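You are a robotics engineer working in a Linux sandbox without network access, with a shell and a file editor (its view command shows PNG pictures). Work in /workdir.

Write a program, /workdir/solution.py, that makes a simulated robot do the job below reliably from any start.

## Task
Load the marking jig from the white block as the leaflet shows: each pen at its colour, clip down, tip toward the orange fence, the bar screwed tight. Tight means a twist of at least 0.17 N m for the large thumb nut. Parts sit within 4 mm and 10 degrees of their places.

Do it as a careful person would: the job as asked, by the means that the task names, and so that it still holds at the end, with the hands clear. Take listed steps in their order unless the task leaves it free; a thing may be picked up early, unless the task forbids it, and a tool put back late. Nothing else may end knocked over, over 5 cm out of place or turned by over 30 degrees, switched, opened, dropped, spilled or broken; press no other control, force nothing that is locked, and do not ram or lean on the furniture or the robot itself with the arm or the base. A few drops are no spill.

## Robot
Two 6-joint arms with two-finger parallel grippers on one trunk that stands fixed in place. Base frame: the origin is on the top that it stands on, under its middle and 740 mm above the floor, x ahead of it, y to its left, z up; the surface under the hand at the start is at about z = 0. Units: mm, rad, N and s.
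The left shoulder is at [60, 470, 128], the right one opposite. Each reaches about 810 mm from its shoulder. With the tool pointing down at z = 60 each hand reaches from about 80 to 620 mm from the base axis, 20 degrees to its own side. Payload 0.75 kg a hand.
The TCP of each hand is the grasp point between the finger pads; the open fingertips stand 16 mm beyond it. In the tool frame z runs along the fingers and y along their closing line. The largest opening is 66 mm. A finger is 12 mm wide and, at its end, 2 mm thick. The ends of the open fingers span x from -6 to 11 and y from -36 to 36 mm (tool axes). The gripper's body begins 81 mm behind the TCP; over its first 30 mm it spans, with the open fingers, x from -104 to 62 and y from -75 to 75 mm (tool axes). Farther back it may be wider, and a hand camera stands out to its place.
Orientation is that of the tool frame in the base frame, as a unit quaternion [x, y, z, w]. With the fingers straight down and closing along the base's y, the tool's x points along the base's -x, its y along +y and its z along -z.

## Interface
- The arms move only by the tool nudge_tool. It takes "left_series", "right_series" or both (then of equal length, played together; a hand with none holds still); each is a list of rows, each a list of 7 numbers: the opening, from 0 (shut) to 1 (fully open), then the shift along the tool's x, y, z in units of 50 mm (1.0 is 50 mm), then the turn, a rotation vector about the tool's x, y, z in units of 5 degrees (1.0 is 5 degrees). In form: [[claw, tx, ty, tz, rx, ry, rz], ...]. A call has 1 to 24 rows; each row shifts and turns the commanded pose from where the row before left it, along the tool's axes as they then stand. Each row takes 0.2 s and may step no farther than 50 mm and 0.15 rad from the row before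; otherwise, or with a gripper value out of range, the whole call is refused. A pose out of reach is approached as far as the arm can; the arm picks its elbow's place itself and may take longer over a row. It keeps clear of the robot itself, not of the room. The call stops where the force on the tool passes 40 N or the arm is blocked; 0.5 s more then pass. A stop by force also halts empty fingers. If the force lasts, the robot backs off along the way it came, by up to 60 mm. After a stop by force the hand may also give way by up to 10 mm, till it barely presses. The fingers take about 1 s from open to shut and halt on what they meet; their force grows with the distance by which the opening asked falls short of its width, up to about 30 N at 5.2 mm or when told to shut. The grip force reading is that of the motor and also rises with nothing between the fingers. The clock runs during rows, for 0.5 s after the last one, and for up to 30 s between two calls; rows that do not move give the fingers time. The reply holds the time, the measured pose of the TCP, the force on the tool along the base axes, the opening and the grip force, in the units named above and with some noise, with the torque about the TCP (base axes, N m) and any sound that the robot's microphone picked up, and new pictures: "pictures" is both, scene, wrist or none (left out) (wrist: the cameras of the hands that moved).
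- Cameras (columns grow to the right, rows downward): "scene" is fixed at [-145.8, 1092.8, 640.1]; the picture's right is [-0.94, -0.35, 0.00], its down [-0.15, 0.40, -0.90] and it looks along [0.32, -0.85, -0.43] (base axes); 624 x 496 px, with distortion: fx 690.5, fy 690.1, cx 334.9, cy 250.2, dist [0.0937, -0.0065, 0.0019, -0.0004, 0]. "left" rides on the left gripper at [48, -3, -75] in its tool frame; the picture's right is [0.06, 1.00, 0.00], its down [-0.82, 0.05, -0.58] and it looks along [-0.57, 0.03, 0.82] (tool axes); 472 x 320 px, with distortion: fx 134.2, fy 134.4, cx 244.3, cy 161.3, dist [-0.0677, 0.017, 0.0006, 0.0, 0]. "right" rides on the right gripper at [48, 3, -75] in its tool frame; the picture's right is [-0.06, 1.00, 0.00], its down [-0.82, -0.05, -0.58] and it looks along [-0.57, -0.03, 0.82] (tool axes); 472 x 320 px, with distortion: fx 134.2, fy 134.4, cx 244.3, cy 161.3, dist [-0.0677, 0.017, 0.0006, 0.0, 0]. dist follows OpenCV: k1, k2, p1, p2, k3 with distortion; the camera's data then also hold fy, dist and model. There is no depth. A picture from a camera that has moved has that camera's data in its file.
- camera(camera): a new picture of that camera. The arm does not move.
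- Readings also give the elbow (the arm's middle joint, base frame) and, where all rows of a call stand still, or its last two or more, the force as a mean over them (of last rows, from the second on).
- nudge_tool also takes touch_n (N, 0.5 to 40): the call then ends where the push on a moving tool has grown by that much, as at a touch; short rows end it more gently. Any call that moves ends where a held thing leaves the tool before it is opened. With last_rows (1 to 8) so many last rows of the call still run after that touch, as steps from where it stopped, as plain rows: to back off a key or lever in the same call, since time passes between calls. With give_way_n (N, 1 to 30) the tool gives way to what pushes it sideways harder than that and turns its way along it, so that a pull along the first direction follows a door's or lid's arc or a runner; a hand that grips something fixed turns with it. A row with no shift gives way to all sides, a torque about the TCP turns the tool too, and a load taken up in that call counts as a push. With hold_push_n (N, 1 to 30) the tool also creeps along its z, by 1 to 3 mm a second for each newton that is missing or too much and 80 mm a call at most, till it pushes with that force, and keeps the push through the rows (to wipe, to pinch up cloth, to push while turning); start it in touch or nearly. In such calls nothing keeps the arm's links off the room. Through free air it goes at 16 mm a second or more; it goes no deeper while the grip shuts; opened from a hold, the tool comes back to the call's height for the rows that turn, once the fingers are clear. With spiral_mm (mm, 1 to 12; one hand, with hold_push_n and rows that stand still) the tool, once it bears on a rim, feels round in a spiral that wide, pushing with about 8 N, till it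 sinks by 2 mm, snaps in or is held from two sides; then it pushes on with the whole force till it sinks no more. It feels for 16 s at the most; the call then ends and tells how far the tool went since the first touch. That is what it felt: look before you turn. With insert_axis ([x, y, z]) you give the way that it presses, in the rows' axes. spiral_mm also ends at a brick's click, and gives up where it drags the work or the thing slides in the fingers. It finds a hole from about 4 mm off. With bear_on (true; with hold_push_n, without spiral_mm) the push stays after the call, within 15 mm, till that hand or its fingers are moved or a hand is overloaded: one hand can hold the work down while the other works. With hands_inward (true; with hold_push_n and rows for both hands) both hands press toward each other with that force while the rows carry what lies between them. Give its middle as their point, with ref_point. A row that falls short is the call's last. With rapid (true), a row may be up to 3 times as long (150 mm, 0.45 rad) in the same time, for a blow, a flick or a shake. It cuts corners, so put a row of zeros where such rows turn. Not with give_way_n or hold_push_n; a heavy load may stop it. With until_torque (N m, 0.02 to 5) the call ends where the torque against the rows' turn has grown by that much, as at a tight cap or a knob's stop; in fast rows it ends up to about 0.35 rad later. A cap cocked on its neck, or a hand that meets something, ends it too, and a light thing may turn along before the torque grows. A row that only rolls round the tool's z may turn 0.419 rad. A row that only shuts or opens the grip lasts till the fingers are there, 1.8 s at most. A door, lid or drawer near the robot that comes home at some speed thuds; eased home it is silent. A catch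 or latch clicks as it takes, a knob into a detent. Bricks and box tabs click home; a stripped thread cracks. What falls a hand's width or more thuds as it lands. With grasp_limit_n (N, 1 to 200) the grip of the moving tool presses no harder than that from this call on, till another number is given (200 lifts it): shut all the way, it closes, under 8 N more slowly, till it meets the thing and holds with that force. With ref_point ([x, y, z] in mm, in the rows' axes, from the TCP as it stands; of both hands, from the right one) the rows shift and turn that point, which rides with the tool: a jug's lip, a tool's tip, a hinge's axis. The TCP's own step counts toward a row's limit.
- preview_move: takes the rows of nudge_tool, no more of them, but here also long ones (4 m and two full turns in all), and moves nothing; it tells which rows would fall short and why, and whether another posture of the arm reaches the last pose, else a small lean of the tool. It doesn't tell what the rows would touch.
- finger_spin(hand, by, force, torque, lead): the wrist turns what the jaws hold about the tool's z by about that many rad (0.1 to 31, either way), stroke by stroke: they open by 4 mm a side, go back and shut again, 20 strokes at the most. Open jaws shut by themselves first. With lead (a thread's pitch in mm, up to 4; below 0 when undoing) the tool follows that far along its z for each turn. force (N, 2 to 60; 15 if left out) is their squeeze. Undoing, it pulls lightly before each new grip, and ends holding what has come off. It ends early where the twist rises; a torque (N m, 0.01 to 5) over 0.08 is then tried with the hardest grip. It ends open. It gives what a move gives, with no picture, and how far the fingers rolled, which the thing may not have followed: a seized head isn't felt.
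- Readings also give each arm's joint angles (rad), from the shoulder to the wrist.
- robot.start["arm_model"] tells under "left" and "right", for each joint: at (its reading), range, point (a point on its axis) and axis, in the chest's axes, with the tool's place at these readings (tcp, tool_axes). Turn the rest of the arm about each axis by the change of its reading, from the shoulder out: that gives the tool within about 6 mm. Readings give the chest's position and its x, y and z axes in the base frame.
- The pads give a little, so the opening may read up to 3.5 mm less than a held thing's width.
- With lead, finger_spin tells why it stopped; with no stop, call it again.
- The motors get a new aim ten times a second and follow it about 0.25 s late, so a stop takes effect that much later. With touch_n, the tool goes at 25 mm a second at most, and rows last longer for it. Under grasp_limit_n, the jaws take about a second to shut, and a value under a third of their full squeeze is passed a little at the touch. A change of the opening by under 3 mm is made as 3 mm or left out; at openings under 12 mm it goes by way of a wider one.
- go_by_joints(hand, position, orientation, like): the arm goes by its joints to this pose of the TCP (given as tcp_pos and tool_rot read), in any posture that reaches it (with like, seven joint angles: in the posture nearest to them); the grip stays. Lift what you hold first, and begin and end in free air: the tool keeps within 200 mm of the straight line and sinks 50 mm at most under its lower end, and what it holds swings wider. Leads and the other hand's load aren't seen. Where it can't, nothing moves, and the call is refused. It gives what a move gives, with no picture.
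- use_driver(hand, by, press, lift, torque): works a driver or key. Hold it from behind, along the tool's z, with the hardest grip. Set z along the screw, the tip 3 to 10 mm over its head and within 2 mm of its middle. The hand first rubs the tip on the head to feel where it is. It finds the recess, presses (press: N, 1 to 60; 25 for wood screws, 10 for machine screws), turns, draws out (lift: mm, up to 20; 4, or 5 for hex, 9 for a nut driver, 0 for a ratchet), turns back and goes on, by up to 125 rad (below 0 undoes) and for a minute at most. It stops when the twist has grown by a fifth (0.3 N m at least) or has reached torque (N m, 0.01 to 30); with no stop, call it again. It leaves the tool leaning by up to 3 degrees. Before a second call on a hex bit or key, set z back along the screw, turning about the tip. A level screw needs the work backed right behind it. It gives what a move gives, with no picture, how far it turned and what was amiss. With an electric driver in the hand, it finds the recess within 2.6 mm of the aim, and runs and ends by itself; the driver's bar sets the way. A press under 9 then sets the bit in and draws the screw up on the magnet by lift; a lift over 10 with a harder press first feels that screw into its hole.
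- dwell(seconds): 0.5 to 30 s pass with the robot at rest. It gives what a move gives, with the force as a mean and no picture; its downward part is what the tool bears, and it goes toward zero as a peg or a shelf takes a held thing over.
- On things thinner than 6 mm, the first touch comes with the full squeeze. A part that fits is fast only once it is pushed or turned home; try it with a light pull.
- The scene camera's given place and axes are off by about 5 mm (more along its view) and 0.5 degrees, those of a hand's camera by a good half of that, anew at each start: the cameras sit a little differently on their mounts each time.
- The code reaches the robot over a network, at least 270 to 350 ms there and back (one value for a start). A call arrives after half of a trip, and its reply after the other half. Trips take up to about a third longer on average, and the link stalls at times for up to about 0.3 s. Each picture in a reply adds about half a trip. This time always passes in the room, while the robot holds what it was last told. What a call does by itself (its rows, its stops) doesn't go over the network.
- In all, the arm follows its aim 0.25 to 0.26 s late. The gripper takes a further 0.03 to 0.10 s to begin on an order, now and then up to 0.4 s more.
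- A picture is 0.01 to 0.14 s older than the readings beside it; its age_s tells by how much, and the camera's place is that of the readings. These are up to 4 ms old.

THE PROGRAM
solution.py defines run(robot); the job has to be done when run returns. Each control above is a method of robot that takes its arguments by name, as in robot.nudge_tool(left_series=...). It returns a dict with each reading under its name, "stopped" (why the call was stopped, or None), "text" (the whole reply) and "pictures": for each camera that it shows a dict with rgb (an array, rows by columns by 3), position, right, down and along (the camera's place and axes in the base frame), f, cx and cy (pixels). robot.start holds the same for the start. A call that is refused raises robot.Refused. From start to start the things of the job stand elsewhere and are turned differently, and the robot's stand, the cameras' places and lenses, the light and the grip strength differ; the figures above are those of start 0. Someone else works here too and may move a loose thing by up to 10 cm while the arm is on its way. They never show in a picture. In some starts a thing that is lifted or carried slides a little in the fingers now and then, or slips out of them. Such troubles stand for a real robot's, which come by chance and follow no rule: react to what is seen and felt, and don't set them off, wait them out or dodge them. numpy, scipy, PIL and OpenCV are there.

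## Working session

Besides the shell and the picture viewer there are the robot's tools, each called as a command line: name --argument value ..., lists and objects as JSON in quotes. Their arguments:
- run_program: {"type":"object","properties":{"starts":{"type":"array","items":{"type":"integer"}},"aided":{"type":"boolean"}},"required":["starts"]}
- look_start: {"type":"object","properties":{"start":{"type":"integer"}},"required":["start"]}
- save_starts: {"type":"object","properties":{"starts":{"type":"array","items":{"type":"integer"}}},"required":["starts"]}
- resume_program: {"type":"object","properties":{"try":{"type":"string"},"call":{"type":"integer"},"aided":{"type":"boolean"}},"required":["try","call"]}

Start 0 reads:
t: 0.0
left_tcp_pos: [308.1, 409.3, 355.8]
left_tool_rot: [0.0, 1.0, 0.002, -0.003]
left_ft_force: [0.0, 0.0, 0.0]
left_torque: [-0.05, 0.01, -0.01]
left_gripper_width: 66.0
left_grasp_force: 0.0
left_joint angles: [0.243, -0.253, 0.0, 1.403, -0.002, 1.997, 0.241]
left_elbow: [43.2, 474.0, 433.1]
right_tcp_pos: [395.9, -469.7, 205.0]
right_tool_rot: [-0.002, 1.0, 0.0, -0.004]
right_ft_force: [0.0, -0.8, -0.9]
right_torque: [0.05, -0.02, -0.01]
right_gripper_width: 66.0
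right_grasp_force: 0.0
right_joint angles: [0.0, -0.07, 0.0, 1.73, 0.0, 1.489, -0.003]
right_elbow: [99.0, -470.0, 430.8]
chest position: [-0.1, -0.0, 127.9]
chest axes: [[1.0, 0.0, 0.0], [0.0, 1.0, 0.0], [0.0, 0.0, 1.0]]
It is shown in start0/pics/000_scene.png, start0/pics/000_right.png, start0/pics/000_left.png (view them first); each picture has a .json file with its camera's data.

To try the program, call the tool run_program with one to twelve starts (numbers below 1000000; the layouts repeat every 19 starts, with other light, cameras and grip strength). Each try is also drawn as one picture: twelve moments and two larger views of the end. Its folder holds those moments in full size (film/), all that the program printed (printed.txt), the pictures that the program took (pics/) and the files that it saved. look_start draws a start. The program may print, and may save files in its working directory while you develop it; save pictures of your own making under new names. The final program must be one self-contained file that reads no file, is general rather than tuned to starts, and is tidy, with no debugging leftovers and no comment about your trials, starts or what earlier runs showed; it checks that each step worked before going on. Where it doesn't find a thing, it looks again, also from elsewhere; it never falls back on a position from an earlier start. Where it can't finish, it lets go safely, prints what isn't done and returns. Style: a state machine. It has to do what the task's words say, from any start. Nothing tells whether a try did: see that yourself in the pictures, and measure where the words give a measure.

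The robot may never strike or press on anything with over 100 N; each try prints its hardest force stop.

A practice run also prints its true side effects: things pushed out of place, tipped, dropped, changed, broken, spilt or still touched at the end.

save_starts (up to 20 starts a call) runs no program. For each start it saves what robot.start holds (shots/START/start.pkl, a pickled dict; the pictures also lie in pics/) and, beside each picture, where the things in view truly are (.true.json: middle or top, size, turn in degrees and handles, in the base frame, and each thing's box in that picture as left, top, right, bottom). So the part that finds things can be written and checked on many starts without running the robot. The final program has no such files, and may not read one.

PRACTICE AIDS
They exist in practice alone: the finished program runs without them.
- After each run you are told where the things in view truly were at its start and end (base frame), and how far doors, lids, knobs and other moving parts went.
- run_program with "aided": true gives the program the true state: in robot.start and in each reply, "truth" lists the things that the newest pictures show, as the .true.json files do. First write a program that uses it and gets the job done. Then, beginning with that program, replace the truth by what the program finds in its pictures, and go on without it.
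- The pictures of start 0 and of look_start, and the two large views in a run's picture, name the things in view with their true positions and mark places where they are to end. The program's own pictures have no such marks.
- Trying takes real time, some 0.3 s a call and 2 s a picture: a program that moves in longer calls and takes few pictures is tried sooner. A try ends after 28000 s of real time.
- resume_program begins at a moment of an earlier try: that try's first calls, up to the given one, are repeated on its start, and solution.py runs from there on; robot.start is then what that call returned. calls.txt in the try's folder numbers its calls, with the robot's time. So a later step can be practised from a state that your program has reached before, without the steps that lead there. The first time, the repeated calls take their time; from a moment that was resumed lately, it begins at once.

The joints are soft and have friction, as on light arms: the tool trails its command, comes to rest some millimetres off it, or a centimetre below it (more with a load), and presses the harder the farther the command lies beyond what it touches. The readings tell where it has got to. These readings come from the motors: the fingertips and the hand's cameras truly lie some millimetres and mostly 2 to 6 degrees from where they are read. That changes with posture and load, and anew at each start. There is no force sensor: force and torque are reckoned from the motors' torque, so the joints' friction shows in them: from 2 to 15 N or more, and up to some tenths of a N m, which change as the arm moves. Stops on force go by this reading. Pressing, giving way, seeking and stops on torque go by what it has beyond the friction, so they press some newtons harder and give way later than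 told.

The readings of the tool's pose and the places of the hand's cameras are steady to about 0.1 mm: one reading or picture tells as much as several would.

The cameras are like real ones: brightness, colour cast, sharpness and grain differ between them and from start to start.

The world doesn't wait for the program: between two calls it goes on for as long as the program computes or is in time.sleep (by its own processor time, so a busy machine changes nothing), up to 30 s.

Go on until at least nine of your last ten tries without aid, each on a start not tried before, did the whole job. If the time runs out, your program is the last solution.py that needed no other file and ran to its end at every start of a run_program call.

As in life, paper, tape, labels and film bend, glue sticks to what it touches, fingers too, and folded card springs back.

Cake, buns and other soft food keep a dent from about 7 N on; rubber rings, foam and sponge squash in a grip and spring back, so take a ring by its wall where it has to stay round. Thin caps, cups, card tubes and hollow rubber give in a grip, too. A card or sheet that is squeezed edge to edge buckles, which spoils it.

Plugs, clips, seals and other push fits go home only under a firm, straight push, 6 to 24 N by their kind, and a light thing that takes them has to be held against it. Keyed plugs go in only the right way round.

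```bash
cd /workdir; ls -laR . | head -50; for f in start0/pics/*.json; do echo $f; cat $f; echo; done; nproc; free -g; python3 -c "import cv2, scipy, numpy; print(cv2.__version__, scipy.__version__, numpy.__version__)"
```

```text
.:
total 16
drwxr-xr-x  4 agent agent 4096 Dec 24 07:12 .
drwxr-xr-x 22 root  root  4096 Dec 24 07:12 ..
drwxr-xr-x  2 agent agent 4096 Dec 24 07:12 pics
drwxr-xr-x  3 agent agent 4096 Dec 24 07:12 start0

./pics:
total 8
drwxr-xr-x 2 agent agent 4096 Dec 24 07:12 .
drwxr-xr-x 4 agent agent 4096 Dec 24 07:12 ..

./start0:
total 12
drwxr-xr-x 3 agent agent 4096 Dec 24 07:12 .
drwxr-xr-x 4 agent agent 4096 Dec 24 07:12 ..
drwxr-xr-x 2 agent agent 4096 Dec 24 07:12 pics

./start0/pics:
total 896
drwxr-xr-x 2 agent agent   4096 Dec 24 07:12 .
drwxr-xr-x 3 agent agent   4096 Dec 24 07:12 ..
-rw-r--r-- 1 agent agent    267 Jan  1  1970 000_left.json
-rw-r--r-- 1 agent agent 215067 Jan  1  1970 000_left.png
-rw-r--r-- 1 agent agent    270 Jan  1  1970 000_right.json
-rw-r--r-- 1 agent agent 233968 Jan  1  1970 000_right.png
-rw-r--r-- 1 agent agent    275 Jan  1  1970 000_scene.json
-rw-r--r-- 1 agent agent 438836 Jan  1  1970 000_scene.png
start0/pics/000_left.json
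{"position": [260.9, 406.5, 430.6], "right": [-0.0594, 0.9982, 0.0052], "down": [0.8202, 0.0459, 0.5702], "along": [0.569, 0.0382, -0.8215], "f": 134.2, "cx": 244.3, "cy": 161.3, "fy": 134.4, "dist": [-0.0677, 0.017, 0.0006, 0.0, 0], "model": "radial", "age_s": 0.11}
start0/pics/000_right.json
{"position": [348.8, -466.7, 281.0], "right": [0.0573, 0.9984, 0.0004], "down": [0.8216, -0.0474, 0.5682], "along": [0.5672, -0.0322, -0.823], "f": 134.2, "cx": 244.3, "cy": 161.3, "fy": 134.4, "dist": [-0.0677, 0.017, 0.0006, 0.0, 0], "model": "radial", "age_s": 0.108}
start0/pics/000_scene.json
{"position": [-145.8, 1092.8, 640.1], "right": [-0.9351, -0.3543, 0.0], "down": [-0.1511, 0.3989, -0.9045], "along": [0.3204, -0.8458, -0.4266], "f": 690.5, "cx": 334.9, "cy": 250.2, "fy": 690.1, "dist": [0.0937, -0.0065, 0.0019, -0.0004, 0], "model": "radial", "age_s": 0.1}
2
               total        used        free      shared  buff/cache   available
Mem:               3           0           3           0           0           3
Swap:              0           0           0
4.12.0 1.16.1 2.3.5
```

View /workdir/start0/pics/000_scene.png

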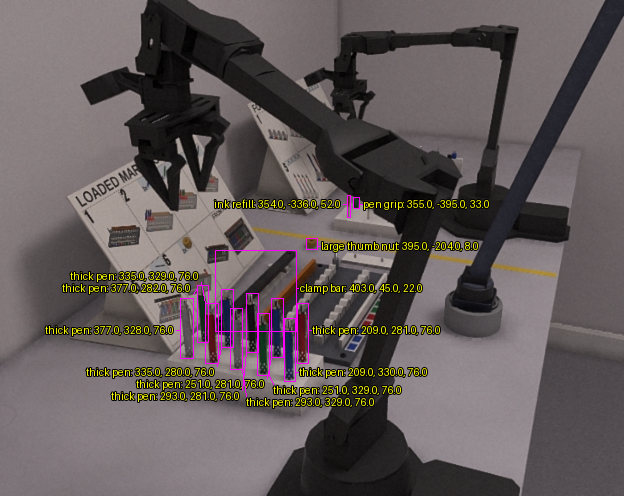

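View /workdir/start0/pics/000_right.png

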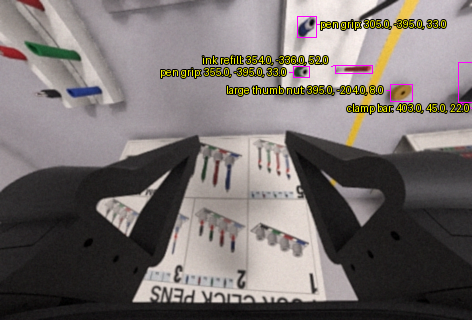

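View /workdir/start0/pics/000_left.png

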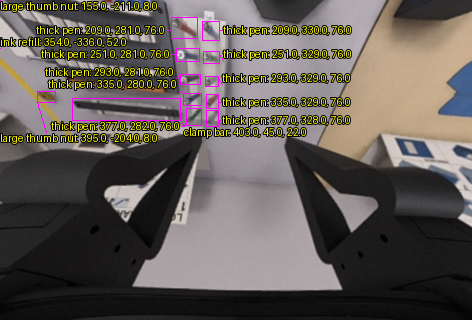

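save_starts --starts '[0,1,2,3,4,5,6,7,8,9,10,11,12,13,14,15,16,17,18]'

```text
shots/0: start.pkl, pics/000_scene.true.json, pics/000_right.true.json, pics/000_left.true.json
shots/1: start.pkl, pics/000_scene.true.json, pics/000_right.true.json, pics/000_left.true.json
shots/2: start.pkl, pics/000_scene.true.json, pics/000_right.true.json, pics/000_left.true.json
shots/3: start.pkl, pics/000_scene.true.json, pics/000_right.true.json, pics/000_left.true.json
shots/4: start.pkl, pics/000_scene.true.json, pics/000_right.true.json, pics/000_left.true.json
shots/5: start.pkl, pics/000_scene.true.json, pics/000_right.true.json, pics/000_left.true.json
shots/6: start.pkl, pics/000_scene.true.json, pics/000_right.true.json, pics/000_left.true.json
shots/7: start.pkl, pics/000_scene.true.json, pics/000_right.true.json, pics/000_left.true.json
shots/8: start.pkl, pics/000_scene.true.json, pics/000_right.true.json, pics/000_left.true.json
shots/9: start.pkl, pics/000_scene.true.json, pics/000_right.true.json, pics/000_left.true.json
shots/10: start.pkl, pics/000_scene.true.json, pics/000_right.true.json, pics/000_left.true.json
shots/11: start.pkl, pics/000_scene.true.json, pics/000_right.true.json, pics/000_left.true.json
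shots/12: start.pkl, pics/000_scene.true.json, pics/000_right.true.json, pics/000_left.true.json
shots/13: start.pkl, pics/000_scene.true.json, pics/000_right.true.json, pics/000_left.true.json
shots/14: start.pkl, pics/000_scene.true.json, pics/000_right.true.json, pics/000_left.true.json
shots/15: start.pkl, pics/000_scene.true.json, pics/000_right.true.json, pics/000_left.true.json
shots/16: start.pkl, pics/000_scene.true.json, pics/000_right.true.json, pics/000_left.true.json
shots/17: start.pkl, pics/000_scene.true.json, pics/000_right.true.json, pics/000_left.true.json
shots/18: start.pkl, pics/000_scene.true.json, pics/000_right.true.json, pics/000_left.true.json
```

look_start --start 1

```text
t: 0.0
left_tcp_pos: [321.2, 369.1, 333.8]
left_tool_rot: [0.0, 1.0, 0.003, -0.003]
left_ft_force: [0.1, -0.5, -0.2]
left_torque: [0.0, 0.01, 0.0]
left_gripper_width: 66.0
left_grasp_force: 0.0
left_joint angles: [0.37, -0.199, 0.0, 1.431, -0.002, 1.918, 0.368]
left_elbow: [59.0, 470.1, 434.0]
right_tcp_pos: [351.4, -46.2, 234.0]
right_tool_rot: [-0.002, 1.0, -0.005, -0.005]
right_ft_force: [1.1, 1.5, 0.9]
right_torque: [-0.05, 0.05, 0.01]
right_gripper_width: 66.0
right_grasp_force: 0.1
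right_joint angles: [0.967, 0.71, 0.0, 0.461, 0.003, 1.986, 0.965]
right_elbow: [197.0, -272.1, 317.1]
chest position: [-0.0, -0.0, 127.9]
chest axes: [[1.0, 0.0004, 0.0], [-0.0004, 1.0, 0.0], [0.0, 0.0, 1.0]]
pictures: runs/002_start1/pics/000_scene.png, runs/002_start1/pics/000_right.png, runs/002_start1/pics/000_left.png
```

```bash
cd /workdir; ls shots/0 shots/0/pics; cat shots/0/pics/000_scene.true.json; echo; cat shots/0/pics/000_left.true.json; python3 -c "
import pickle
s=pickle.load(open('shots/0/start.pkl','rb'))
for k,v in s.items():
    if k!='pictures': print(k, repr(v))
print({k:{a:(b if a!='rgb' else b.shape) for a,b in v.items()} for k,v in s['pictures'].items()})
"
```

```text
shots/0:
pics
start.pkl

shots/0/pics:
000_left.json
000_left.png
000_left.true.json
000_right.json
000_right.png
000_right.true.json
000_scene.json
000_scene.png
000_scene.true.json
{"time_s": 0.0, "things": [{"name": "thick pen", "centre": [251.0, 281.0, 76.0], "size": [16.0, 12.0, 140.0], "yaw": 8.0, "tilt": 0, "foot_top_z": [6.0, 146.0], "box": [271, 298, 283, 357]}, {"name": "thick pen", "centre": [209.0, 330.0, 76.0], "size": [16.0, 12.0, 140.0], "yaw": -14.0, "tilt": 0, "foot_top_z": [6.0, 146.0], "box": [284, 318, 295, 381]}, {"name": "thick pen", "centre": [335.0, 280.0, 76.0], "size": [16.0, 12.0, 140.0], "yaw": 20.0, "tilt": 0, "foot_top_z": [6.0, 146.0], "box": [221, 289, 233, 347]}, {"name": "thick pen", "centre": [335.0, 329.0, 76.0], "size": [16.0, 12.0, 140.0], "yaw": 0.0, "tilt": 0, "foot_top_z": [6.0, 146.0], "box": [205, 303, 218, 363]}, {"name": "thick pen", "centre": [209.0, 281.0, 76.0], "size": [16.0, 12.0, 140.0], "yaw": -6.0, "tilt": 0, "foot_top_z": [6.0, 146.0], "box": [297, 303, 308, 363]}, {"name": "thick pen", "centre": [251.0, 329.0, 76.0], "size":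 [16.0, 12.0, 140.0], "yaw": 12.0, "tilt": 0, "foot_top_z": [6.0, 146.0], "box": [257, 313, 269, 375]}, {"name": "thick pen", "centre": [377.0, 282.0, 76.0], "size": [16.0, 12.0, 140.0], "yaw": -18.0, "tilt": 0, "foot_top_z": [6.0, 146.0], "box": [197, 285, 208, 342]}, {"name": "thick pen", "centre": [293.0, 281.0, 76.0], "size": [16.0, 12.0, 140.0], "yaw": 5.0, "tilt": 0, "foot_top_z": [6.0, 146.0], "box": [246, 293, 258, 352]}, {"name": "thick pen", "centre": [377.0, 328.0, 76.0], "size": [16.0, 12.0, 140.0], "yaw": 16.0, "tilt": 0, "foot_top_z": [6.0, 146.0], "box": [180, 298, 193, 358]}, {"name": "thick pen", "centre": [293.0, 329.0, 76.0], "size": [16.0, 12.0, 140.0], "yaw": -9.0, "tilt": 0, "foot_top_z": [6.0, 146.0], "box": [230, 308, 242, 369]}, {"name": "clamp bar", "centre": [403.0, 45.0, 22.0], "size": [320.0, 20.0, 12.0], "yaw": -90.0, "tilt": 0, "foot_top_z": [16.0, 28.0], "box": [215, 250, 296, 331]}, {"name": "large thumb nut", "centre": [395.0, -204.0, 8.0], "size": [25.0, 25.0, 15.0], "yaw": 79.0, "tilt": 0, "foot_top_z": [0.0, 15.0], "box": [306, 238, 317, 249]}, {"name": "large thumb nut", "centre": [155.0, -211.0, 8.0], "size": [25.0, 25.0, 15.0], "yaw": 26.0, "tilt": 0, "foot_top_z": [0.0, 15.0]}, {"name": "pen grip", "centre": [355.0, -395.0, 33.0], "size": [13.0, 15.0, 60.0], "yaw": -70.0, "tilt": 0, "foot_top_z": [3.0, 63.0], "box": [353, 197, 359, 208]}, {"name": "ink refill", "centre": [354.0, -336.0, 52.0], "size": [6.0, 6.0, 98.0], "yaw": -90.0, "tilt": 1, "foot_top_z": [3.0, 101.0], "box": [347, 195, 350, 217]}, {"name": "pen grip", "centre": [305.0, -395.0, 33.0], "size": [13.0, 15.0, 60.0], "yaw": -90.0, "tilt": 0, "foot_top_z": [3.0, 63.0]}]}
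{"time_s": 0.0, "things": [{"name": "thick pen", "centre": [251.0, 281.0, 76.0], "size": [16.0, 12.0, 140.0], "yaw": 8.0, "tilt": 0, "foot_top_z": [6.0, 146.0], "box": [176, 48, 199, 61]}, {"name": "thick pen", "centre": [209.0, 330.0, 76.0], "size": [16.0, 12.0, 140.0], "yaw": -14.0, "tilt": 0, "foot_top_z": [6.0, 146.0], "box": [202, 21, 219, 40]}, {"name": "thick pen", "centre": [335.0, 280.0, 76.0], "size": [16.0, 12.0, 140.0], "yaw": 20.0, "tilt": 0, "foot_top_z": [6.0, 146.0], "box": [183, 93, 201, 105]}, {"name": "thick pen", "centre": [335.0, 329.0, 76.0], "size": [16.0, 12.0, 140.0], "yaw": 0.0, "tilt": 0, "foot_top_z": [6.0, 146.0], "box": [206, 94, 218, 108]}, {"name": "thick pen", "centre": [209.0, 281.0, 76.0], "size": [16.0, 12.0, 140.0], "yaw": -6.0, "tilt": 0, "foot_top_z": [6.0, 146.0], "box": [171, 17, 197, 38]}, {"name": "thick pen", "centre": [251.0, 329.0, 76.0], "size": [16.0, 12.0, 140.0], "yaw": 12.0, "tilt": 0, "foot_top_z": [6.0, 146.0], "box": [203, 51, 219, 63]}, {"name": "thick pen", "centre": [377.0, 282.0, 76.0], "size": [16.0, 12.0, 140.0], "yaw": -18.0, "tilt": 0, "foot_top_z": [6.0, 146.0], "box": [186, 108, 201, 125]}, {"name": "thick pen", "centre": [293.0, 281.0, 76.0], "size": [16.0, 12.0, 140.0], "yaw": 5.0, "tilt": 0, "foot_top_z": [6.0, 146.0], "box": [180, 74, 200, 84]}, {"name": "thick pen", "centre": [377.0, 328.0, 76.0], "size": [16.0, 12.0, 140.0], "yaw": 16.0, "tilt": 0, "foot_top_z": [6.0, 146.0], "box": [206, 110, 218, 126]}, {"name": "thick pen", "centre": [293.0, 329.0, 76.0], "size": [16.0, 12.0, 140.0], "yaw": -9.0, "tilt": 0, "foot_top_z": [6.0, 146.0], "box": [205, 76, 218, 86]}, {"name": "clamp bar", "centre": [403.0, 45.0, 22.0], "size": [320.0, 20.0, 12.0], "yaw": -90.0, "tilt": 0, "foot_top_z": [16.0, 28.0], "box":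 [72, 98, 180, 120]}, {"name": "large thumb nut", "centre": [395.0, -204.0, 8.0], "size": [25.0, 25.0, 15.0], "yaw": 79.0, "tilt": 0, "foot_top_z": [0.0, 15.0], "box": [37, 91, 55, 102]}, {"name": "large thumb nut", "centre": [155.0, -211.0, 8.0], "size": [25.0, 25.0, 15.0], "yaw": 26.0, "tilt": 0, "foot_top_z": [0.0, 15.0], "box": [-246, -170, -187, -123]}, {"name": "pen grip", "centre": [355.0, -395.0, 33.0], "size": [13.0, 15.0, 60.0], "yaw": -70.0, "tilt": 0, "foot_top_z": [3.0, 63.0]}, {"name": "ink refill", "centre": [354.0, -336.0, 52.0], "size": [6.0, 6.0, 98.0], "yaw": -90.0, "tilt": 1, "foot_top_z": [3.0, 101.0], "box": [-136, 50, -65, 65]}, {"name": "pen grip", "centre": [305.0, -395.0, 33.0], "size": [13.0, 15.0, 60.0], "yaw": -90.0, "tilt": 0, "foot_top_z": [3.0, 63.0]}]}stopped None
text 't: 0.0\nleft_tcp_pos: [308.1, 409.3, 355.8]\nleft_tool_rot: [0.0, 1.0, 0.002, -0.003]\nleft_ft_force: [0.0, 0.0, 0.0]\nleft_torque: [-0.05, 0.01, -0.01]\nleft_gripper_width: 66.0\nleft_grasp_force: 0.0\nleft_joint angles: [0.243, -0.253, 0.0, 1.403, -0.002, 1.997, 0.241]\nleft_elbow: [43.2, 474.0, 433.1]\nright_tcp_pos: [395.9, -469.7, 205.0]\nright_tool_rot: [-0.002, 1.0, 0.0, -0.004]\nright_ft_force: [0.0, -0.8, -0.9]\nright_torque: [0.05, -0.02, -0.01]\nright_gripper_width: 66.0\nright_grasp_force: 0.0\nright_joint angles: [0.0, -0.07, 0.0, 1.73, 0.0, 1.489, -0.003]\nright_elbow: [99.0, -470.0, 430.8]\nchest position: [-0.1, -0.0, 127.9]\nchest axes: [[1.0, 0.0, 0.0], [0.0, 1.0, 0.0], [0.0, 0.0, 1.0]]'
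t 0.0
left_tcp_pos [308.1, 409.3, 355.8]
left_tool_rot [0.0, 1.0, 0.002, -0.003]
left_ft_force [0.0, 0.0, 0.0]
left_torque [-0.05, 0.01, -0.01]
left_gripper_width 66.0
left_grasp_force 0.0
left_joint angles [0.243, -0.253, 0.0, 1.403, -0.002, 1.997, 0.241]
left_elbow [43.2, 474.0, 433.1]
right_tcp_pos [395.9, -469.7, 205.0]
right_tool_rot [-0.002, 1.0, 0.0, -0.004]
right_ft_force [0.0, -0.8, -0.9]
right_torque [0.05, -0.02, -0.01]
right_gripper_width 66.0
right_grasp_force 0.0
right_joint angles [0.0, -0.07, 0.0, 1.73, 0.0, 1.489, -0.003]
right_elbow [99.0, -470.0, 430.8]
chest position [-0.1, -0.0, 127.9]
chest axes [[1.0, 0.0, 0.0], [0.0, 1.0, 0.0], [0.0, 0.0, 1.0]]
arm_model {'left': {'at': [0.24243, -0.25272, 0.0, 1.40377, -0.00262, 1.99701, 0.24068], 'range': [[-3.05433, 3.05433], [-1.81514, 1.22173], [0.0, 0.0], [0.03491, 3.10669], [-3.05433, 3.05433], [-1.8326, 2.19911], [-3.05433, 3.05433]], 'point': [[60.0, 470.0, -48.0], [60.0, 470.0, 0.0], [60.0, 470.0, 0.0], [43.2, 474.2, 305.4], [220.5, 430.3, 386.9], [309.1, 408.4, 427.7], [308.5, 408.8, 322.9]], 'axis': [[0.0, 0.0, -1.0], [0.2401, 0.9708, 0.0], [0.0, 0.0, 0.0], [0.2401, 0.9708, 0.0], [-0.8865, 0.2192, -0.4076], [0.2391, 0.971, 0.0023], [0.0056, -0.0038, 1.0]], 'slides': [False, False, False, False, False, False, False], 'tcp': [308.1, 409.2, 227.9], 'tool_axes': [[-1.0, -0.0001, 0.0048], [-0.0001, 1.0, 0.0038], [-0.0048, 0.0038, -1.0]]}, 'right': {'at': [0.0007, -0.06912, 0.0, 1.72892, 0.0, 1.48964, -0.00332], 'range': [[-3.05433, 3.05433], [-1.81514, 1.22173], [0.0, 0.0], [0.03491, 3.10669], [-3.05433, 3.05433], [-1.8326, 2.19911], [-3.05433, 3.05433]], 'point': [[60.0, -470.0, -48.0], [60.0, -470.0, 0.0], [60.0, -470.0, 0.0], [98.7, -470.0, 303.4], [297.9, -469.8, 285.7], [397.5, -469.7, 276.8], [396.7,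 -469.7, 172.0]], 'axis': [[0.0, 0.0, 1.0], [-0.0008, 1.0, 0.0], [0.0, 0.0, 0.0], [-0.0008, 1.0, 0.0], [0.996, 0.0008, -0.0889], [-0.0008, 1.0, 0.0], [-0.0078, 0.0, -1.0]], 'slides': [False, False, False, False, False, False, False], 'tcp': [396.0, -469.7, 77.0], 'tool_axes': [[-1.0, -0.0032, 0.007], [-0.0032, 1.0, 0.0001], [-0.007, 0.0, -1.0]]}}
{'scene': {'position': array([-145.8, 1092.8,  640.1]), 'right': array([-0.9351, -0.3543,  0.    ]), 'down': array([-0.1511,  0.3989, -0.9045]), 'along': array([ 0.3204, -0.8458, -0.4266]), 'f': 690.5, 'cx': 334.9, 'cy': 250.2, 'fy': 690.1, 'dist': array([ 0.0937, -0.0065,  0.0019, -0.0004,  0.    ]), 'model': 'radial', 'age_s': 0.1, 'rgb': (496, 624, 3)}, 'right': {'position': array([ 348.8, -466.7,  281. ]), 'right': array([5.730e-02, 9.984e-01, 4.000e-04]), 'down': array([ 0.8216, -0.0474,  0.5682]), 'along': array([ 0.5672, -0.0322, -0.823 ]), 'f': 134.2, 'cx': 244.3, 'cy': 161.3, 'fy': 134.4, 'dist': array([-0.0677,  0.017 ,  0.0006,  0.    ,  0.    ]), 'model': 'radial', 'age_s': 0.108, 'rgb': (320, 472, 3)}, 'left': {'position': array([260.9, 406.5, 430.6]), 'right': array([-0.0594,  0.9982,  0.0052]), 'down': array([0.8202, 0.0459, 0.5702]), 'along': array([ 0.569 ,  0.0382, -0.8215]), 'f': 134.2, 'cx': 244.3, 'cy': 161.3, 'fy': 134.4, 'dist': array([-0.0677,  0.017 ,  0.0006,  0.    ,  0.    ]), 'model': 'radial', 'age_s': 0.11, 'rgb': (320, 472, 3)}}
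```

View /workdir/runs/002_start1/pics/000_scene.png

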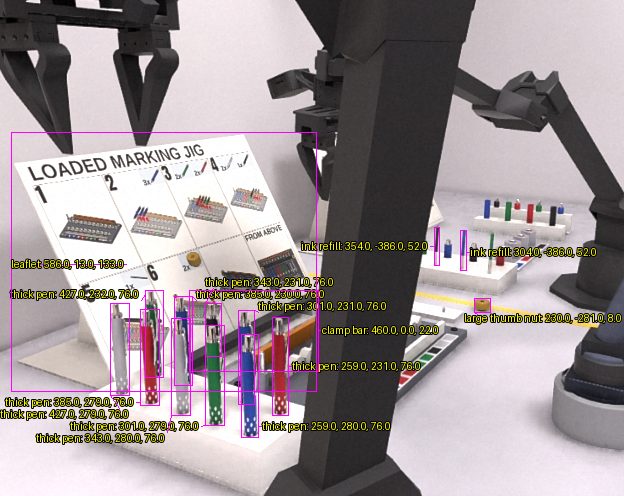

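```bash
cd /workdir; mkdir -p tmp; cat > tmp/sheet.py <<'E'
import pickle, numpy as np, cv2, json
S=[pickle.load(open(f'shots/{i}/start.pkl','rb')) for i in range(19)]
for i,s in enumerate(S):
    p=s['pictures']['scene']
    print(i,p['position'],p['along'],p['f'],p['rgb'].shape,s['left_tcp_pos'],s['right_tcp_pos'],s['pictures']['left']['f'],s['pictures']['left']['rgb'].shape, s['arm_model']['left']['point'][1], s['chest position'])
for k in range(0,19,6):
    ims=[cv2.resize(s['pictures']['scene']['rgb'],(624,496)) for s in S[k:k+6]]
    while len(ims)<6: ims.append(ims[0]*0)
    im=np.vstack([np.hstack(ims[:3]),np.hstack(ims[3:])])
    cv2.imwrite(f'tmp/sheet{k}.png',im[...,::-1])
for i in range(19):
    T={}
    for c in ('scene','left','right'):
        for t in json.load(open(f'shots/{i}/pics/000_{c}.true.json'))['things']:
            T[(t['name'],tuple(t['centre']))]=t
    print('---',i)
    for (n,c),t in sorted(T.items()):
        if n in('thick pen',): continue
        if n in ('pen grip','ink refill'): continue
        print('  ',n,c,t['size'],t['yaw'],t['tilt'], {k:v for k,v in t.items() if k not in ('name','centre','size','yaw','tilt','box','foot_top_z')})
    print('   pens',[(c[0],c[1],t['yaw']) for (n,c),t in sorted(T.items()) if n=='thick pen'])
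E
python3 tmp/sheet.py
```

```text
0 [-145.8 1092.8  640.1] [ 0.3204 -0.8458 -0.4266] 690.5 (496, 624, 3) [308.1, 409.3, 355.8] [395.9, -469.7, 205.0] 134.2 (320, 472, 3) [60.0, 470.0, 0.0] [-0.1, -0.0, 127.9]
1 [-109.3  745.2  385.7] [ 0.4916 -0.8302 -0.263 ] 690.5 (496, 624, 3) [321.2, 369.1, 333.8] [351.4, -46.2, 234.0] 134.2 (320, 472, 3) [60.0, 470.0, 0.0] [-0.0, -0.0, 127.9]
2 [-282.5 -688.7  468.3] [ 0.6612  0.6739 -0.3297] 516.1 (496, 624, 3) [313.2, 396.5, 353.3] [396.3, -470.3, 205.2] 134.2 (320, 472, 3) [60.0, 470.0, 0.0] [-0.1, 0.1, 128.2]
3 [-327.1 -673.4  340.6] [ 0.7294  0.6532 -0.2031] 516.7 (496, 624, 3) [301.8, 335.7, 301.7] [395.9, -469.8, 205.0] 134.2 (320, 472, 3) [60.0, 470.0, 0.0] [-0.1, 0.0, 128.2]
4 [-329.7 -643.1  574.1] [ 0.6735  0.6115 -0.4152] 518.5 (496, 624, 3) [390.1, 405.9, 266.3] [395.8, -469.5, 205.4] 134.2 (320, 472, 3) [60.0, 470.0, 0.0] [-0.2, 0.2, 128.0]
5 [-206.4 -805.5  473.2] [ 0.552   0.7835 -0.2852] 562.7 (496, 624, 3) [367.6, 468.4, 323.1] [396.0, -469.8, 205.5] 134.2 (320, 472, 3) [60.0, 470.0, 0.0] [0.0, -0.0, 128.1]
6 [-299.   518.7  495.1] [ 0.7167 -0.5748 -0.3948] 690.5 (496, 624, 3) [268.7, 320.6, 355.9] [288.8, -20.4, 233.6] 134.2 (320, 472, 3) [60.0, 470.0, 0.0] [-0.1, 0.0, 128.2]
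7 [ 79.9 749.7 407.3] [ 0.281  -0.9097 -0.3057] 690.5 (496, 624, 3) [331.2, 335.0, 297.1] [396.1, -470.5, 205.1] 134.2 (320, 472, 3) [60.0, 470.0, 0.0] [-0.1, 0.1, 128.0]
8 [ 59.5 746.4 484.5] [ 0.3056 -0.8412 -0.4461] 690.5 (496, 624, 3) [297.3, 295.0, 341.0] [289.6, -14.2, 233.5] 134.2 (320, 472, 3) [60.0, 470.0, 0.0] [0.1, 0.1, 128.0]
9 [-380.3 -907.9  568.3] [ 0.531   0.7641 -0.3663] 690.5 (496, 624, 3) [380.7, 430.0, 283.0] [288.9, -26.6, 234.3] 134.2 (320, 472, 3) [60.0, 470.0, 0.0] [-0.0, -0.1, 127.9]
10 [ 25.1 841.7 420. ] [ 0.3272 -0.8975 -0.2958] 690.5 (496, 624, 3) [295.7, 441.7, 321.3] [395.6, -470.0, 204.9] 134.2 (320, 472, 3) [60.0, 470.0, 0.0] [0.0, 0.3, 127.7]
11 [-285.   568.1  370.4] [ 0.7365 -0.6273 -0.2532] 690.5 (496, 624, 3) [370.7, 305.5, 269.1] [395.7, -469.5, 205.4] 134.2 (320, 472, 3) [60.0, 470.0, 0.0] [-0.0, -0.1, 128.0]
12 [-475.9 -990.6  624.3] [ 0.6023  0.7138 -0.3573] 690.5 (496, 624, 3) [330.3, 434.0, 277.4] [396.3, -469.8, 205.7] 134.2 (320, 472, 3) [60.0, 470.0, 0.0] [-0.1, -0.1, 128.0]
13 [  67.2 -770.1  391.6] [ 0.2844  0.9025 -0.3233] 690.5 (496, 624, 3) [275.2, 315.9, 362.5] [289.3, -24.0, 259.1] 134.2 (320, 472, 3) [60.0, 470.0, 0.0] [-0.2, -0.1, 128.1]
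14 [ 114.  -765.3  381. ] [ 0.2267  0.9183 -0.3245] 583.9 (496, 624, 3) [286.2, 306.2, 317.4] [289.6, -10.4, 233.6] 134.2 (320, 472, 3) [60.0, 470.0, 0.0] [0.2, 0.0, 128.1]
15 [ 77.5 782.1 383.8] [ 0.2768 -0.9244 -0.2622] 690.5 (496, 624, 3) [327.7, 368.6, 282.4] [396.0, -469.7, 204.6] 134.2 (320, 472, 3) [60.0, 470.0, 0.0] [-0.1, 0.0, 128.1]
16 [118.8 768.4 371.1] [ 0.2227 -0.9408 -0.2557] 683.1 (496, 624, 3) [310.2, 281.9, 307.8] [289.5, -18.2, 234.8] 134.2 (320, 472, 3) [60.0, 470.0, 0.0] [-0.1, -0.0, 128.0]
17 [ -26.4 1029.3  645. ] [ 0.2969 -0.8589 -0.4172] 690.5 (496, 624, 3) [322.3, 267.5, 266.9] [395.9, -470.1, 205.3] 134.2 (320, 472, 3) [60.0, 470.0, 0.0] [0.0, -0.1, 128.0]
18 [ 79.8 742.  455.1] [ 0.3009 -0.8799 -0.3678] 690.5 (496, 624, 3) [272.6, 317.8, 363.7] [395.8, -470.3, 204.6] 134.2 (320, 472, 3) [60.0, 470.0, 0.0] [0.0, -0.1, 128.1]
--- 0
   clamp bar (403.0, 45.0, 22.0) [320.0, 20.0, 12.0] -90.0 0 {}
   large thumb nut (155.0, -211.0, 8.0) [25.0, 25.0, 15.0] 26.0 0 {}
   large thumb nut (395.0, -204.0, 8.0) [25.0, 25.0, 15.0] 79.0 0 {}
   pens [(209.0, 281.0, -6.0), (209.0, 330.0, -14.0), (251.0, 281.0, 8.0), (251.0, 329.0, 12.0), (293.0, 281.0, 5.0), (293.0, 329.0, -9.0), (335.0, 280.0, 20.0), (335.0, 329.0, 0.0), (377.0, 282.0, -18.0), (377.0, 328.0, 16.0)]
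--- 1
   clamp bar (460.0, 0.0, 22.0) [320.0, 20.0, 12.0] -90.0 0 {}
   large thumb nut (230.0, -281.0, 8.0) [25.0, 25.0, 15.0] 86.0 0 {}
   large thumb nut (417.0, -150.0, 8.0) [25.0, 25.0, 15.0] -86.0 0 {}
   leaflet (586.0, 13.0, 133.0) [420.0, 193.0, 265.0] -91.0 0 {}
   pens [(259.0, 231.0, -6.0), (259.0, 280.0, -14.0), (301.0, 231.0, 8.0), (301.0, 279.0, 12.0), (343.0, 231.0, 5.0), (343.0, 280.0, -9.0), (385.0, 230.0, 20.0), (385.0, 279.0, 0.0), (427.0, 232.0, -18.0), (427.0, 279.0, 16.0)]
--- 2
   clamp bar (460.0, 100.0, 22.0) [320.0, 20.0, 12.0] -90.0 0 {}
   large thumb nut (94.0, -58.0, 8.0) [25.0, 25.0, 15.0] -146.0 0 {}
   large thumb nut (194.0, 86.0, 8.0) [25.0, 25.0, 15.0] -110.0 0 {}
   pens [(259.0, 331.0, -6.0), (259.0, 380.0, -14.0), (301.0, 331.0, 8.0), (301.0, 379.0, 12.0), (343.0, 331.0, 5.0), (343.0, 379.0, -9.0), (385.0, 330.0, 20.0), (385.0, 379.0, 0.0), (427.0, 332.0, -18.0), (427.0, 378.0, 16.0)]
--- 3
   clamp bar (460.0, 0.0, 22.0) [320.0, 20.0, 12.0] -90.0 0 {}
   large thumb nut (111.0, -116.0, 8.0) [25.0, 25.0, 15.0] 168.0 0 {}
   large thumb nut (310.0, -217.0, 16.0) [25.0, 25.0, 15.0] -152.0 0 {}
   pens [(259.0, 231.0, -6.0), (259.0, 280.0, -14.0), (301.0, 231.0, 8.0), (301.0, 279.0, 12.0), (343.0, 231.0, 5.0), (343.0, 279.0, -9.0), (385.0, 230.0, 20.0), (385.0, 279.0, 0.0), (427.0, 232.0, -18.0), (427.0, 278.0, 16.0)]
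--- 4
   clamp bar (453.0, -39.0, 20.0) [320.0, 20.0, 12.0] -89.0 5 {}
   large thumb nut (208.0, -156.0, 8.0) [25.0, 25.0, 15.0] 30.0 0 {}
   large thumb nut (239.0, -207.0, 8.0) [25.0, 25.0, 15.0] 109.0 0 {}
   pens [(259.0, 331.0, -6.0), (259.0, 380.0, -14.0), (301.0, 331.0, 8.0), (301.0, 379.0, 12.0), (343.0, 331.0, 5.0), (343.0, 379.0, -9.0), (385.0, 330.0, 20.0), (385.0, 379.0, 0.0), (427.0, 332.0, -18.0), (427.0, 378.0, 16.0)]
--- 5
   clamp bar (375.0, 67.0, 20.0) [320.0, 20.0, 12.0] -81.0 1 {}
   large thumb nut (107.0, 81.0, 8.0) [25.0, 25.0, 15.0] -75.0 0 {}
   large thumb nut (402.0, -142.0, 8.0) [25.0, 25.0, 15.0] -86.0 0 {}
   pens [(209.0, 281.0, -6.0), (209.0, 330.0, -14.0), (251.0, 281.0, 8.0), (251.0, 329.0, 12.0), (293.0, 281.0, 5.0), (293.0, 329.0, -9.0), (335.0, 280.0, 20.0), (335.0, 329.0, 0.0), (377.0, 282.0, -18.0), (377.0, 328.0, 16.0)]
--- 6
   clamp bar (467.0, -4.0, 22.0) [320.0, 20.0, 12.0] -89.0 0 {}
   large thumb nut (152.0, -278.0, 8.0) [25.0, 25.0, 15.0] 91.0 0 {}
   large thumb nut (241.0, -184.0, 8.0) [25.0, 25.0, 15.0] -145.0 0 {}
   leaflet (609.0, 71.0, 133.0) [420.0, 193.0, 265.0] -85.0 0 {}
   pens [(259.0, 231.0, -6.0), (259.0, 280.0, -14.0), (301.0, 231.0, 8.0), (301.0, 279.0, 12.0), (343.0, 231.0, 5.0), (343.0, 279.0, -9.0), (385.0, 230.0, 20.0), (385.0, 279.0, 0.0), (427.0, 232.0, -18.0), (427.0, 278.0, 16.0)]
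--- 7
   clamp bar (448.0, -37.0, 22.0) [320.0, 20.0, 12.0] -84.0 0 {}
   large thumb nut (167.0, -69.0, 8.0) [25.0, 25.0, 15.0] -143.0 0 {}
   large thumb nut (201.0, -178.0, 8.0) [25.0, 25.0, 15.0] -126.0 0 {}
   pens [(259.0, 231.0, -6.0), (259.0, 280.0, -14.0), (301.0, 231.0, 8.0), (301.0, 279.0, 12.0), (343.0, 231.0, 5.0), (343.0, 279.0, -9.0), (385.0, 230.0, 20.0), (385.0, 279.0, 0.0), (427.0, 232.0, -18.0), (427.0, 278.0, 16.0)]
--- 8
   clamp bar (378.0, 17.0, 15.0) [320.0, 20.0, 12.0] 95.0 3 {}
   large thumb nut (184.0, -273.0, 8.0) [25.0, 25.0, 15.0] -99.0 0 {}
   large thumb nut (355.0, -283.0, 8.0) [25.0, 25.0, 15.0] -174.0 0 {}
   leaflet (550.0, 23.0, 133.0) [420.0, 193.0, 265.0] -88.0 0 {}
   pens [(209.0, 231.0, -6.0), (209.0, 280.0, -14.0), (251.0, 231.0, 8.0), (251.0, 279.0, 12.0), (293.0, 231.0, 5.0), (293.0, 279.0, -9.0), (335.0, 230.0, 20.0), (335.0, 279.0, 0.0), (377.0, 232.0, -18.0), (377.0, 278.0, 16.0)]
--- 9
   clamp bar (460.0, 0.0, 22.0) [320.0, 20.0, 12.0] -90.0 0 {}
   large thumb nut (120.0, -136.0, 8.0) [25.0, 25.0, 15.0] 171.0 0 {}
   large thumb nut (135.0, -292.0, 8.0) [25.0, 25.0, 15.0] -152.0 0 {}
   leaflet (588.0, -17.0, 133.0) [420.0, 193.0, 265.0] -91.0 0 {}
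   pens [(259.0, 231.0, -6.0), (259.0, 280.0, -14.0), (301.0, 231.0, 8.0), (301.0, 279.0, 12.0), (343.0, 231.0, 5.0), (343.0, 279.0, -9.0), (385.0, 230.0, 20.0), (385.0, 279.0, 0.0), (427.0, 232.0, -18.0), (427.0, 278.0, 16.0)]
--- 10
   clamp bar (495.0, -64.0, 6.0) [320.0, 20.0, 12.0] 90.0 0 {}
   large thumb nut (107.0, 93.0, 8.0) [25.0, 25.0, 15.0] -113.0 0 {}
   large thumb nut (420.0, 100.0, 8.0) [25.0, 25.0, 15.0] -38.0 0 {}
   pens [(259.0, 281.0, -6.0), (259.0, 330.0, -14.0), (301.0, 281.0, 8.0), (301.0, 329.0, 12.0), (343.0, 281.0, 5.0), (343.0, 329.0, -9.0), (385.0, 280.0, 20.0), (385.0, 329.0, 0.0), (427.0, 282.0, -18.0), (427.0, 328.0, 16.0)]
--- 11
   clamp bar (460.0, 0.0, 22.0) [320.0, 20.0, 12.0] -90.0 0 {}
   large thumb nut (166.0, 106.0, 8.0) [25.0, 25.0, 15.0] 107.0 0 {}
   large thumb nut (411.0, -169.0, 8.0) [25.0, 25.0, 15.0] -38.0 0 {}
   pens [(259.0, 231.0, -6.0), (259.0, 280.0, -14.0), (301.0, 231.0, 8.0), (301.0, 279.0, 12.0), (343.0, 231.0, 5.0), (343.0, 279.0, -9.0), (385.0, 230.0, 20.0), (385.0, 279.0, 0.0), (427.0, 232.0, -18.0), (427.0, 278.0, 16.0)]
--- 12
   clamp bar (429.0, -112.0, 22.0) [320.0, 20.0, 12.0] -91.0 0 {}
   large thumb nut (15.0, -86.0, 8.0) [25.0, 25.0, 15.0] -17.0 0 {}
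   large thumb nut (104.0, 39.0, 8.0) [25.0, 25.0, 15.0] -96.0 0 {}
   pens [(209.0, 231.0, -6.0), (209.0, 280.0, -14.0), (251.0, 231.0, 8.0), (251.0, 279.0, 12.0), (293.0, 231.0, 5.0), (293.0, 279.0, -9.0), (335.0, 230.0, 20.0), (335.0, 279.0, 0.0), (377.0, 232.0, -18.0), (377.0, 278.0, 16.0)]
--- 13
   clamp bar (460.0, 0.0, 22.0) [320.0, 20.0, 12.0] -90.0 0 {}
   large thumb nut (91.0, -237.0, 8.0) [25.0, 25.0, 15.0] 84.0 0 {}
   large thumb nut (449.0, -262.0, 8.0) [25.0, 25.0, 15.0] 58.0 0 {}
   leaflet (606.0, -22.0, 133.0) [420.0, 193.0, 265.0] -88.0 0 {}
   pens [(259.0, 231.0, -6.0), (259.0, 280.0, -14.0), (301.0, 231.0, 8.0), (301.0, 279.0, 12.0), (343.0, 231.0, 5.0), (343.0, 280.0, -9.0), (385.0, 230.0, 20.0), (385.0, 279.0, 0.0), (427.0, 232.0, -18.0), (427.0, 279.0, 16.0)]
--- 14
   clamp bar (460.0, 0.0, 22.0) [320.0, 20.0, 12.0] -90.0 0 {}
   large thumb nut (178.0, -192.0, 8.0) [25.0, 25.0, 15.0] -41.0 0 {}
   large thumb nut (247.0, -297.0, 8.0) [25.0, 25.0, 15.0] -171.0 0 {}
   leaflet (609.0, 6.0, 133.0) [420.0, 193.0, 265.0] -86.0 0 {}
   pens [(259.0, 231.0, -6.0), (259.0, 280.0, -14.0), (301.0, 231.0, 8.0), (301.0, 279.0, 12.0), (343.0, 231.0, 5.0), (343.0, 279.0, -9.0), (385.0, 230.0, 20.0), (385.0, 279.0, 0.0), (427.0, 232.0, -18.0), (427.0, 278.0, 16.0)]
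--- 15
   clamp bar (448.0, 48.0, 22.0) [320.0, 20.0, 12.0] -96.0 0 {}
   large thumb nut (116.0, -291.0, 8.0) [25.0, 25.0, 15.0] -1.0 0 {}
   large thumb nut (191.0, -94.0, 8.0) [25.0, 25.0, 15.0] 44.0 0 {}
   pens [(259.0, 231.0, -6.0), (259.0, 280.0, -14.0), (301.0, 231.0, 8.0), (301.0, 279.0, 12.0), (343.0, 231.0, 5.0), (343.0, 279.0, -9.0), (385.0, 230.0, 20.0), (385.0, 279.0, 0.0), (427.0, 232.0, -18.0), (427.0, 278.0, 16.0)]
--- 16
   clamp bar (441.0, -26.0, 15.0) [320.0, 20.0, 12.0] -104.0 3 {}
   large thumb nut (136.0, -274.0, 8.0) [25.0, 25.0, 15.0] -45.0 0 {}
   large thumb nut (308.0, -294.0, 8.0) [25.0, 25.0, 15.0] 17.0 0 {}
   leaflet (611.0, 35.0, 133.0) [420.0, 193.0, 265.0] -91.0 0 {}
   pens [(259.0, 231.0, -6.0), (259.0, 280.0, -14.0), (301.0, 231.0, 8.0), (301.0, 279.0, 12.0), (343.0, 231.0, 5.0), (343.0, 279.0, -9.0), (385.0, 230.0, 20.0), (385.0, 279.0, 0.0), (427.0, 232.0, -18.0), (427.0, 278.0, 16.0)]
--- 17
   clamp bar (460.0, 0.0, 22.0) [320.0, 20.0, 12.0] -90.0 0 {}
   large thumb nut (335.0, -181.0, 13.0) [25.0, 25.0, 15.0] 165.0 90 {}
   large thumb nut (421.0, -193.0, 8.0) [25.0, 25.0, 15.0] 173.0 0 {}
   pens [(259.0, 231.0, -6.0), (259.0, 280.0, -14.0), (301.0, 231.0, 8.0), (301.0, 279.0, 12.0), (343.0, 231.0, 5.0), (343.0, 279.0, -9.0), (385.0, 230.0, 20.0), (385.0, 279.0, 0.0), (427.0, 232.0, -18.0), (427.0, 278.0, 16.0)]
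--- 18
   clamp bar (460.0, 0.0, 22.0) [320.0, 20.0, 12.0] -90.0 0 {}
   large thumb nut (157.0, -77.0, 8.0) [25.0, 25.0, 15.0] -111.0 0 {}
   large thumb nut (191.0, -202.0, 8.0) [25.0, 25.0, 15.0] 109.0 0 {}
   pens [(259.0, 231.0, -6.0), (259.0, 280.0, -14.0), (301.0, 231.0, 8.0), (301.0, 279.0, 12.0), (343.0, 231.0, 5.0), (343.0, 279.0, -9.0), (385.0, 230.0, 20.0), (385.0, 279.0, 0.0), (427.0, 232.0, -18.0), (427.0, 278.0, 16.0)]
```

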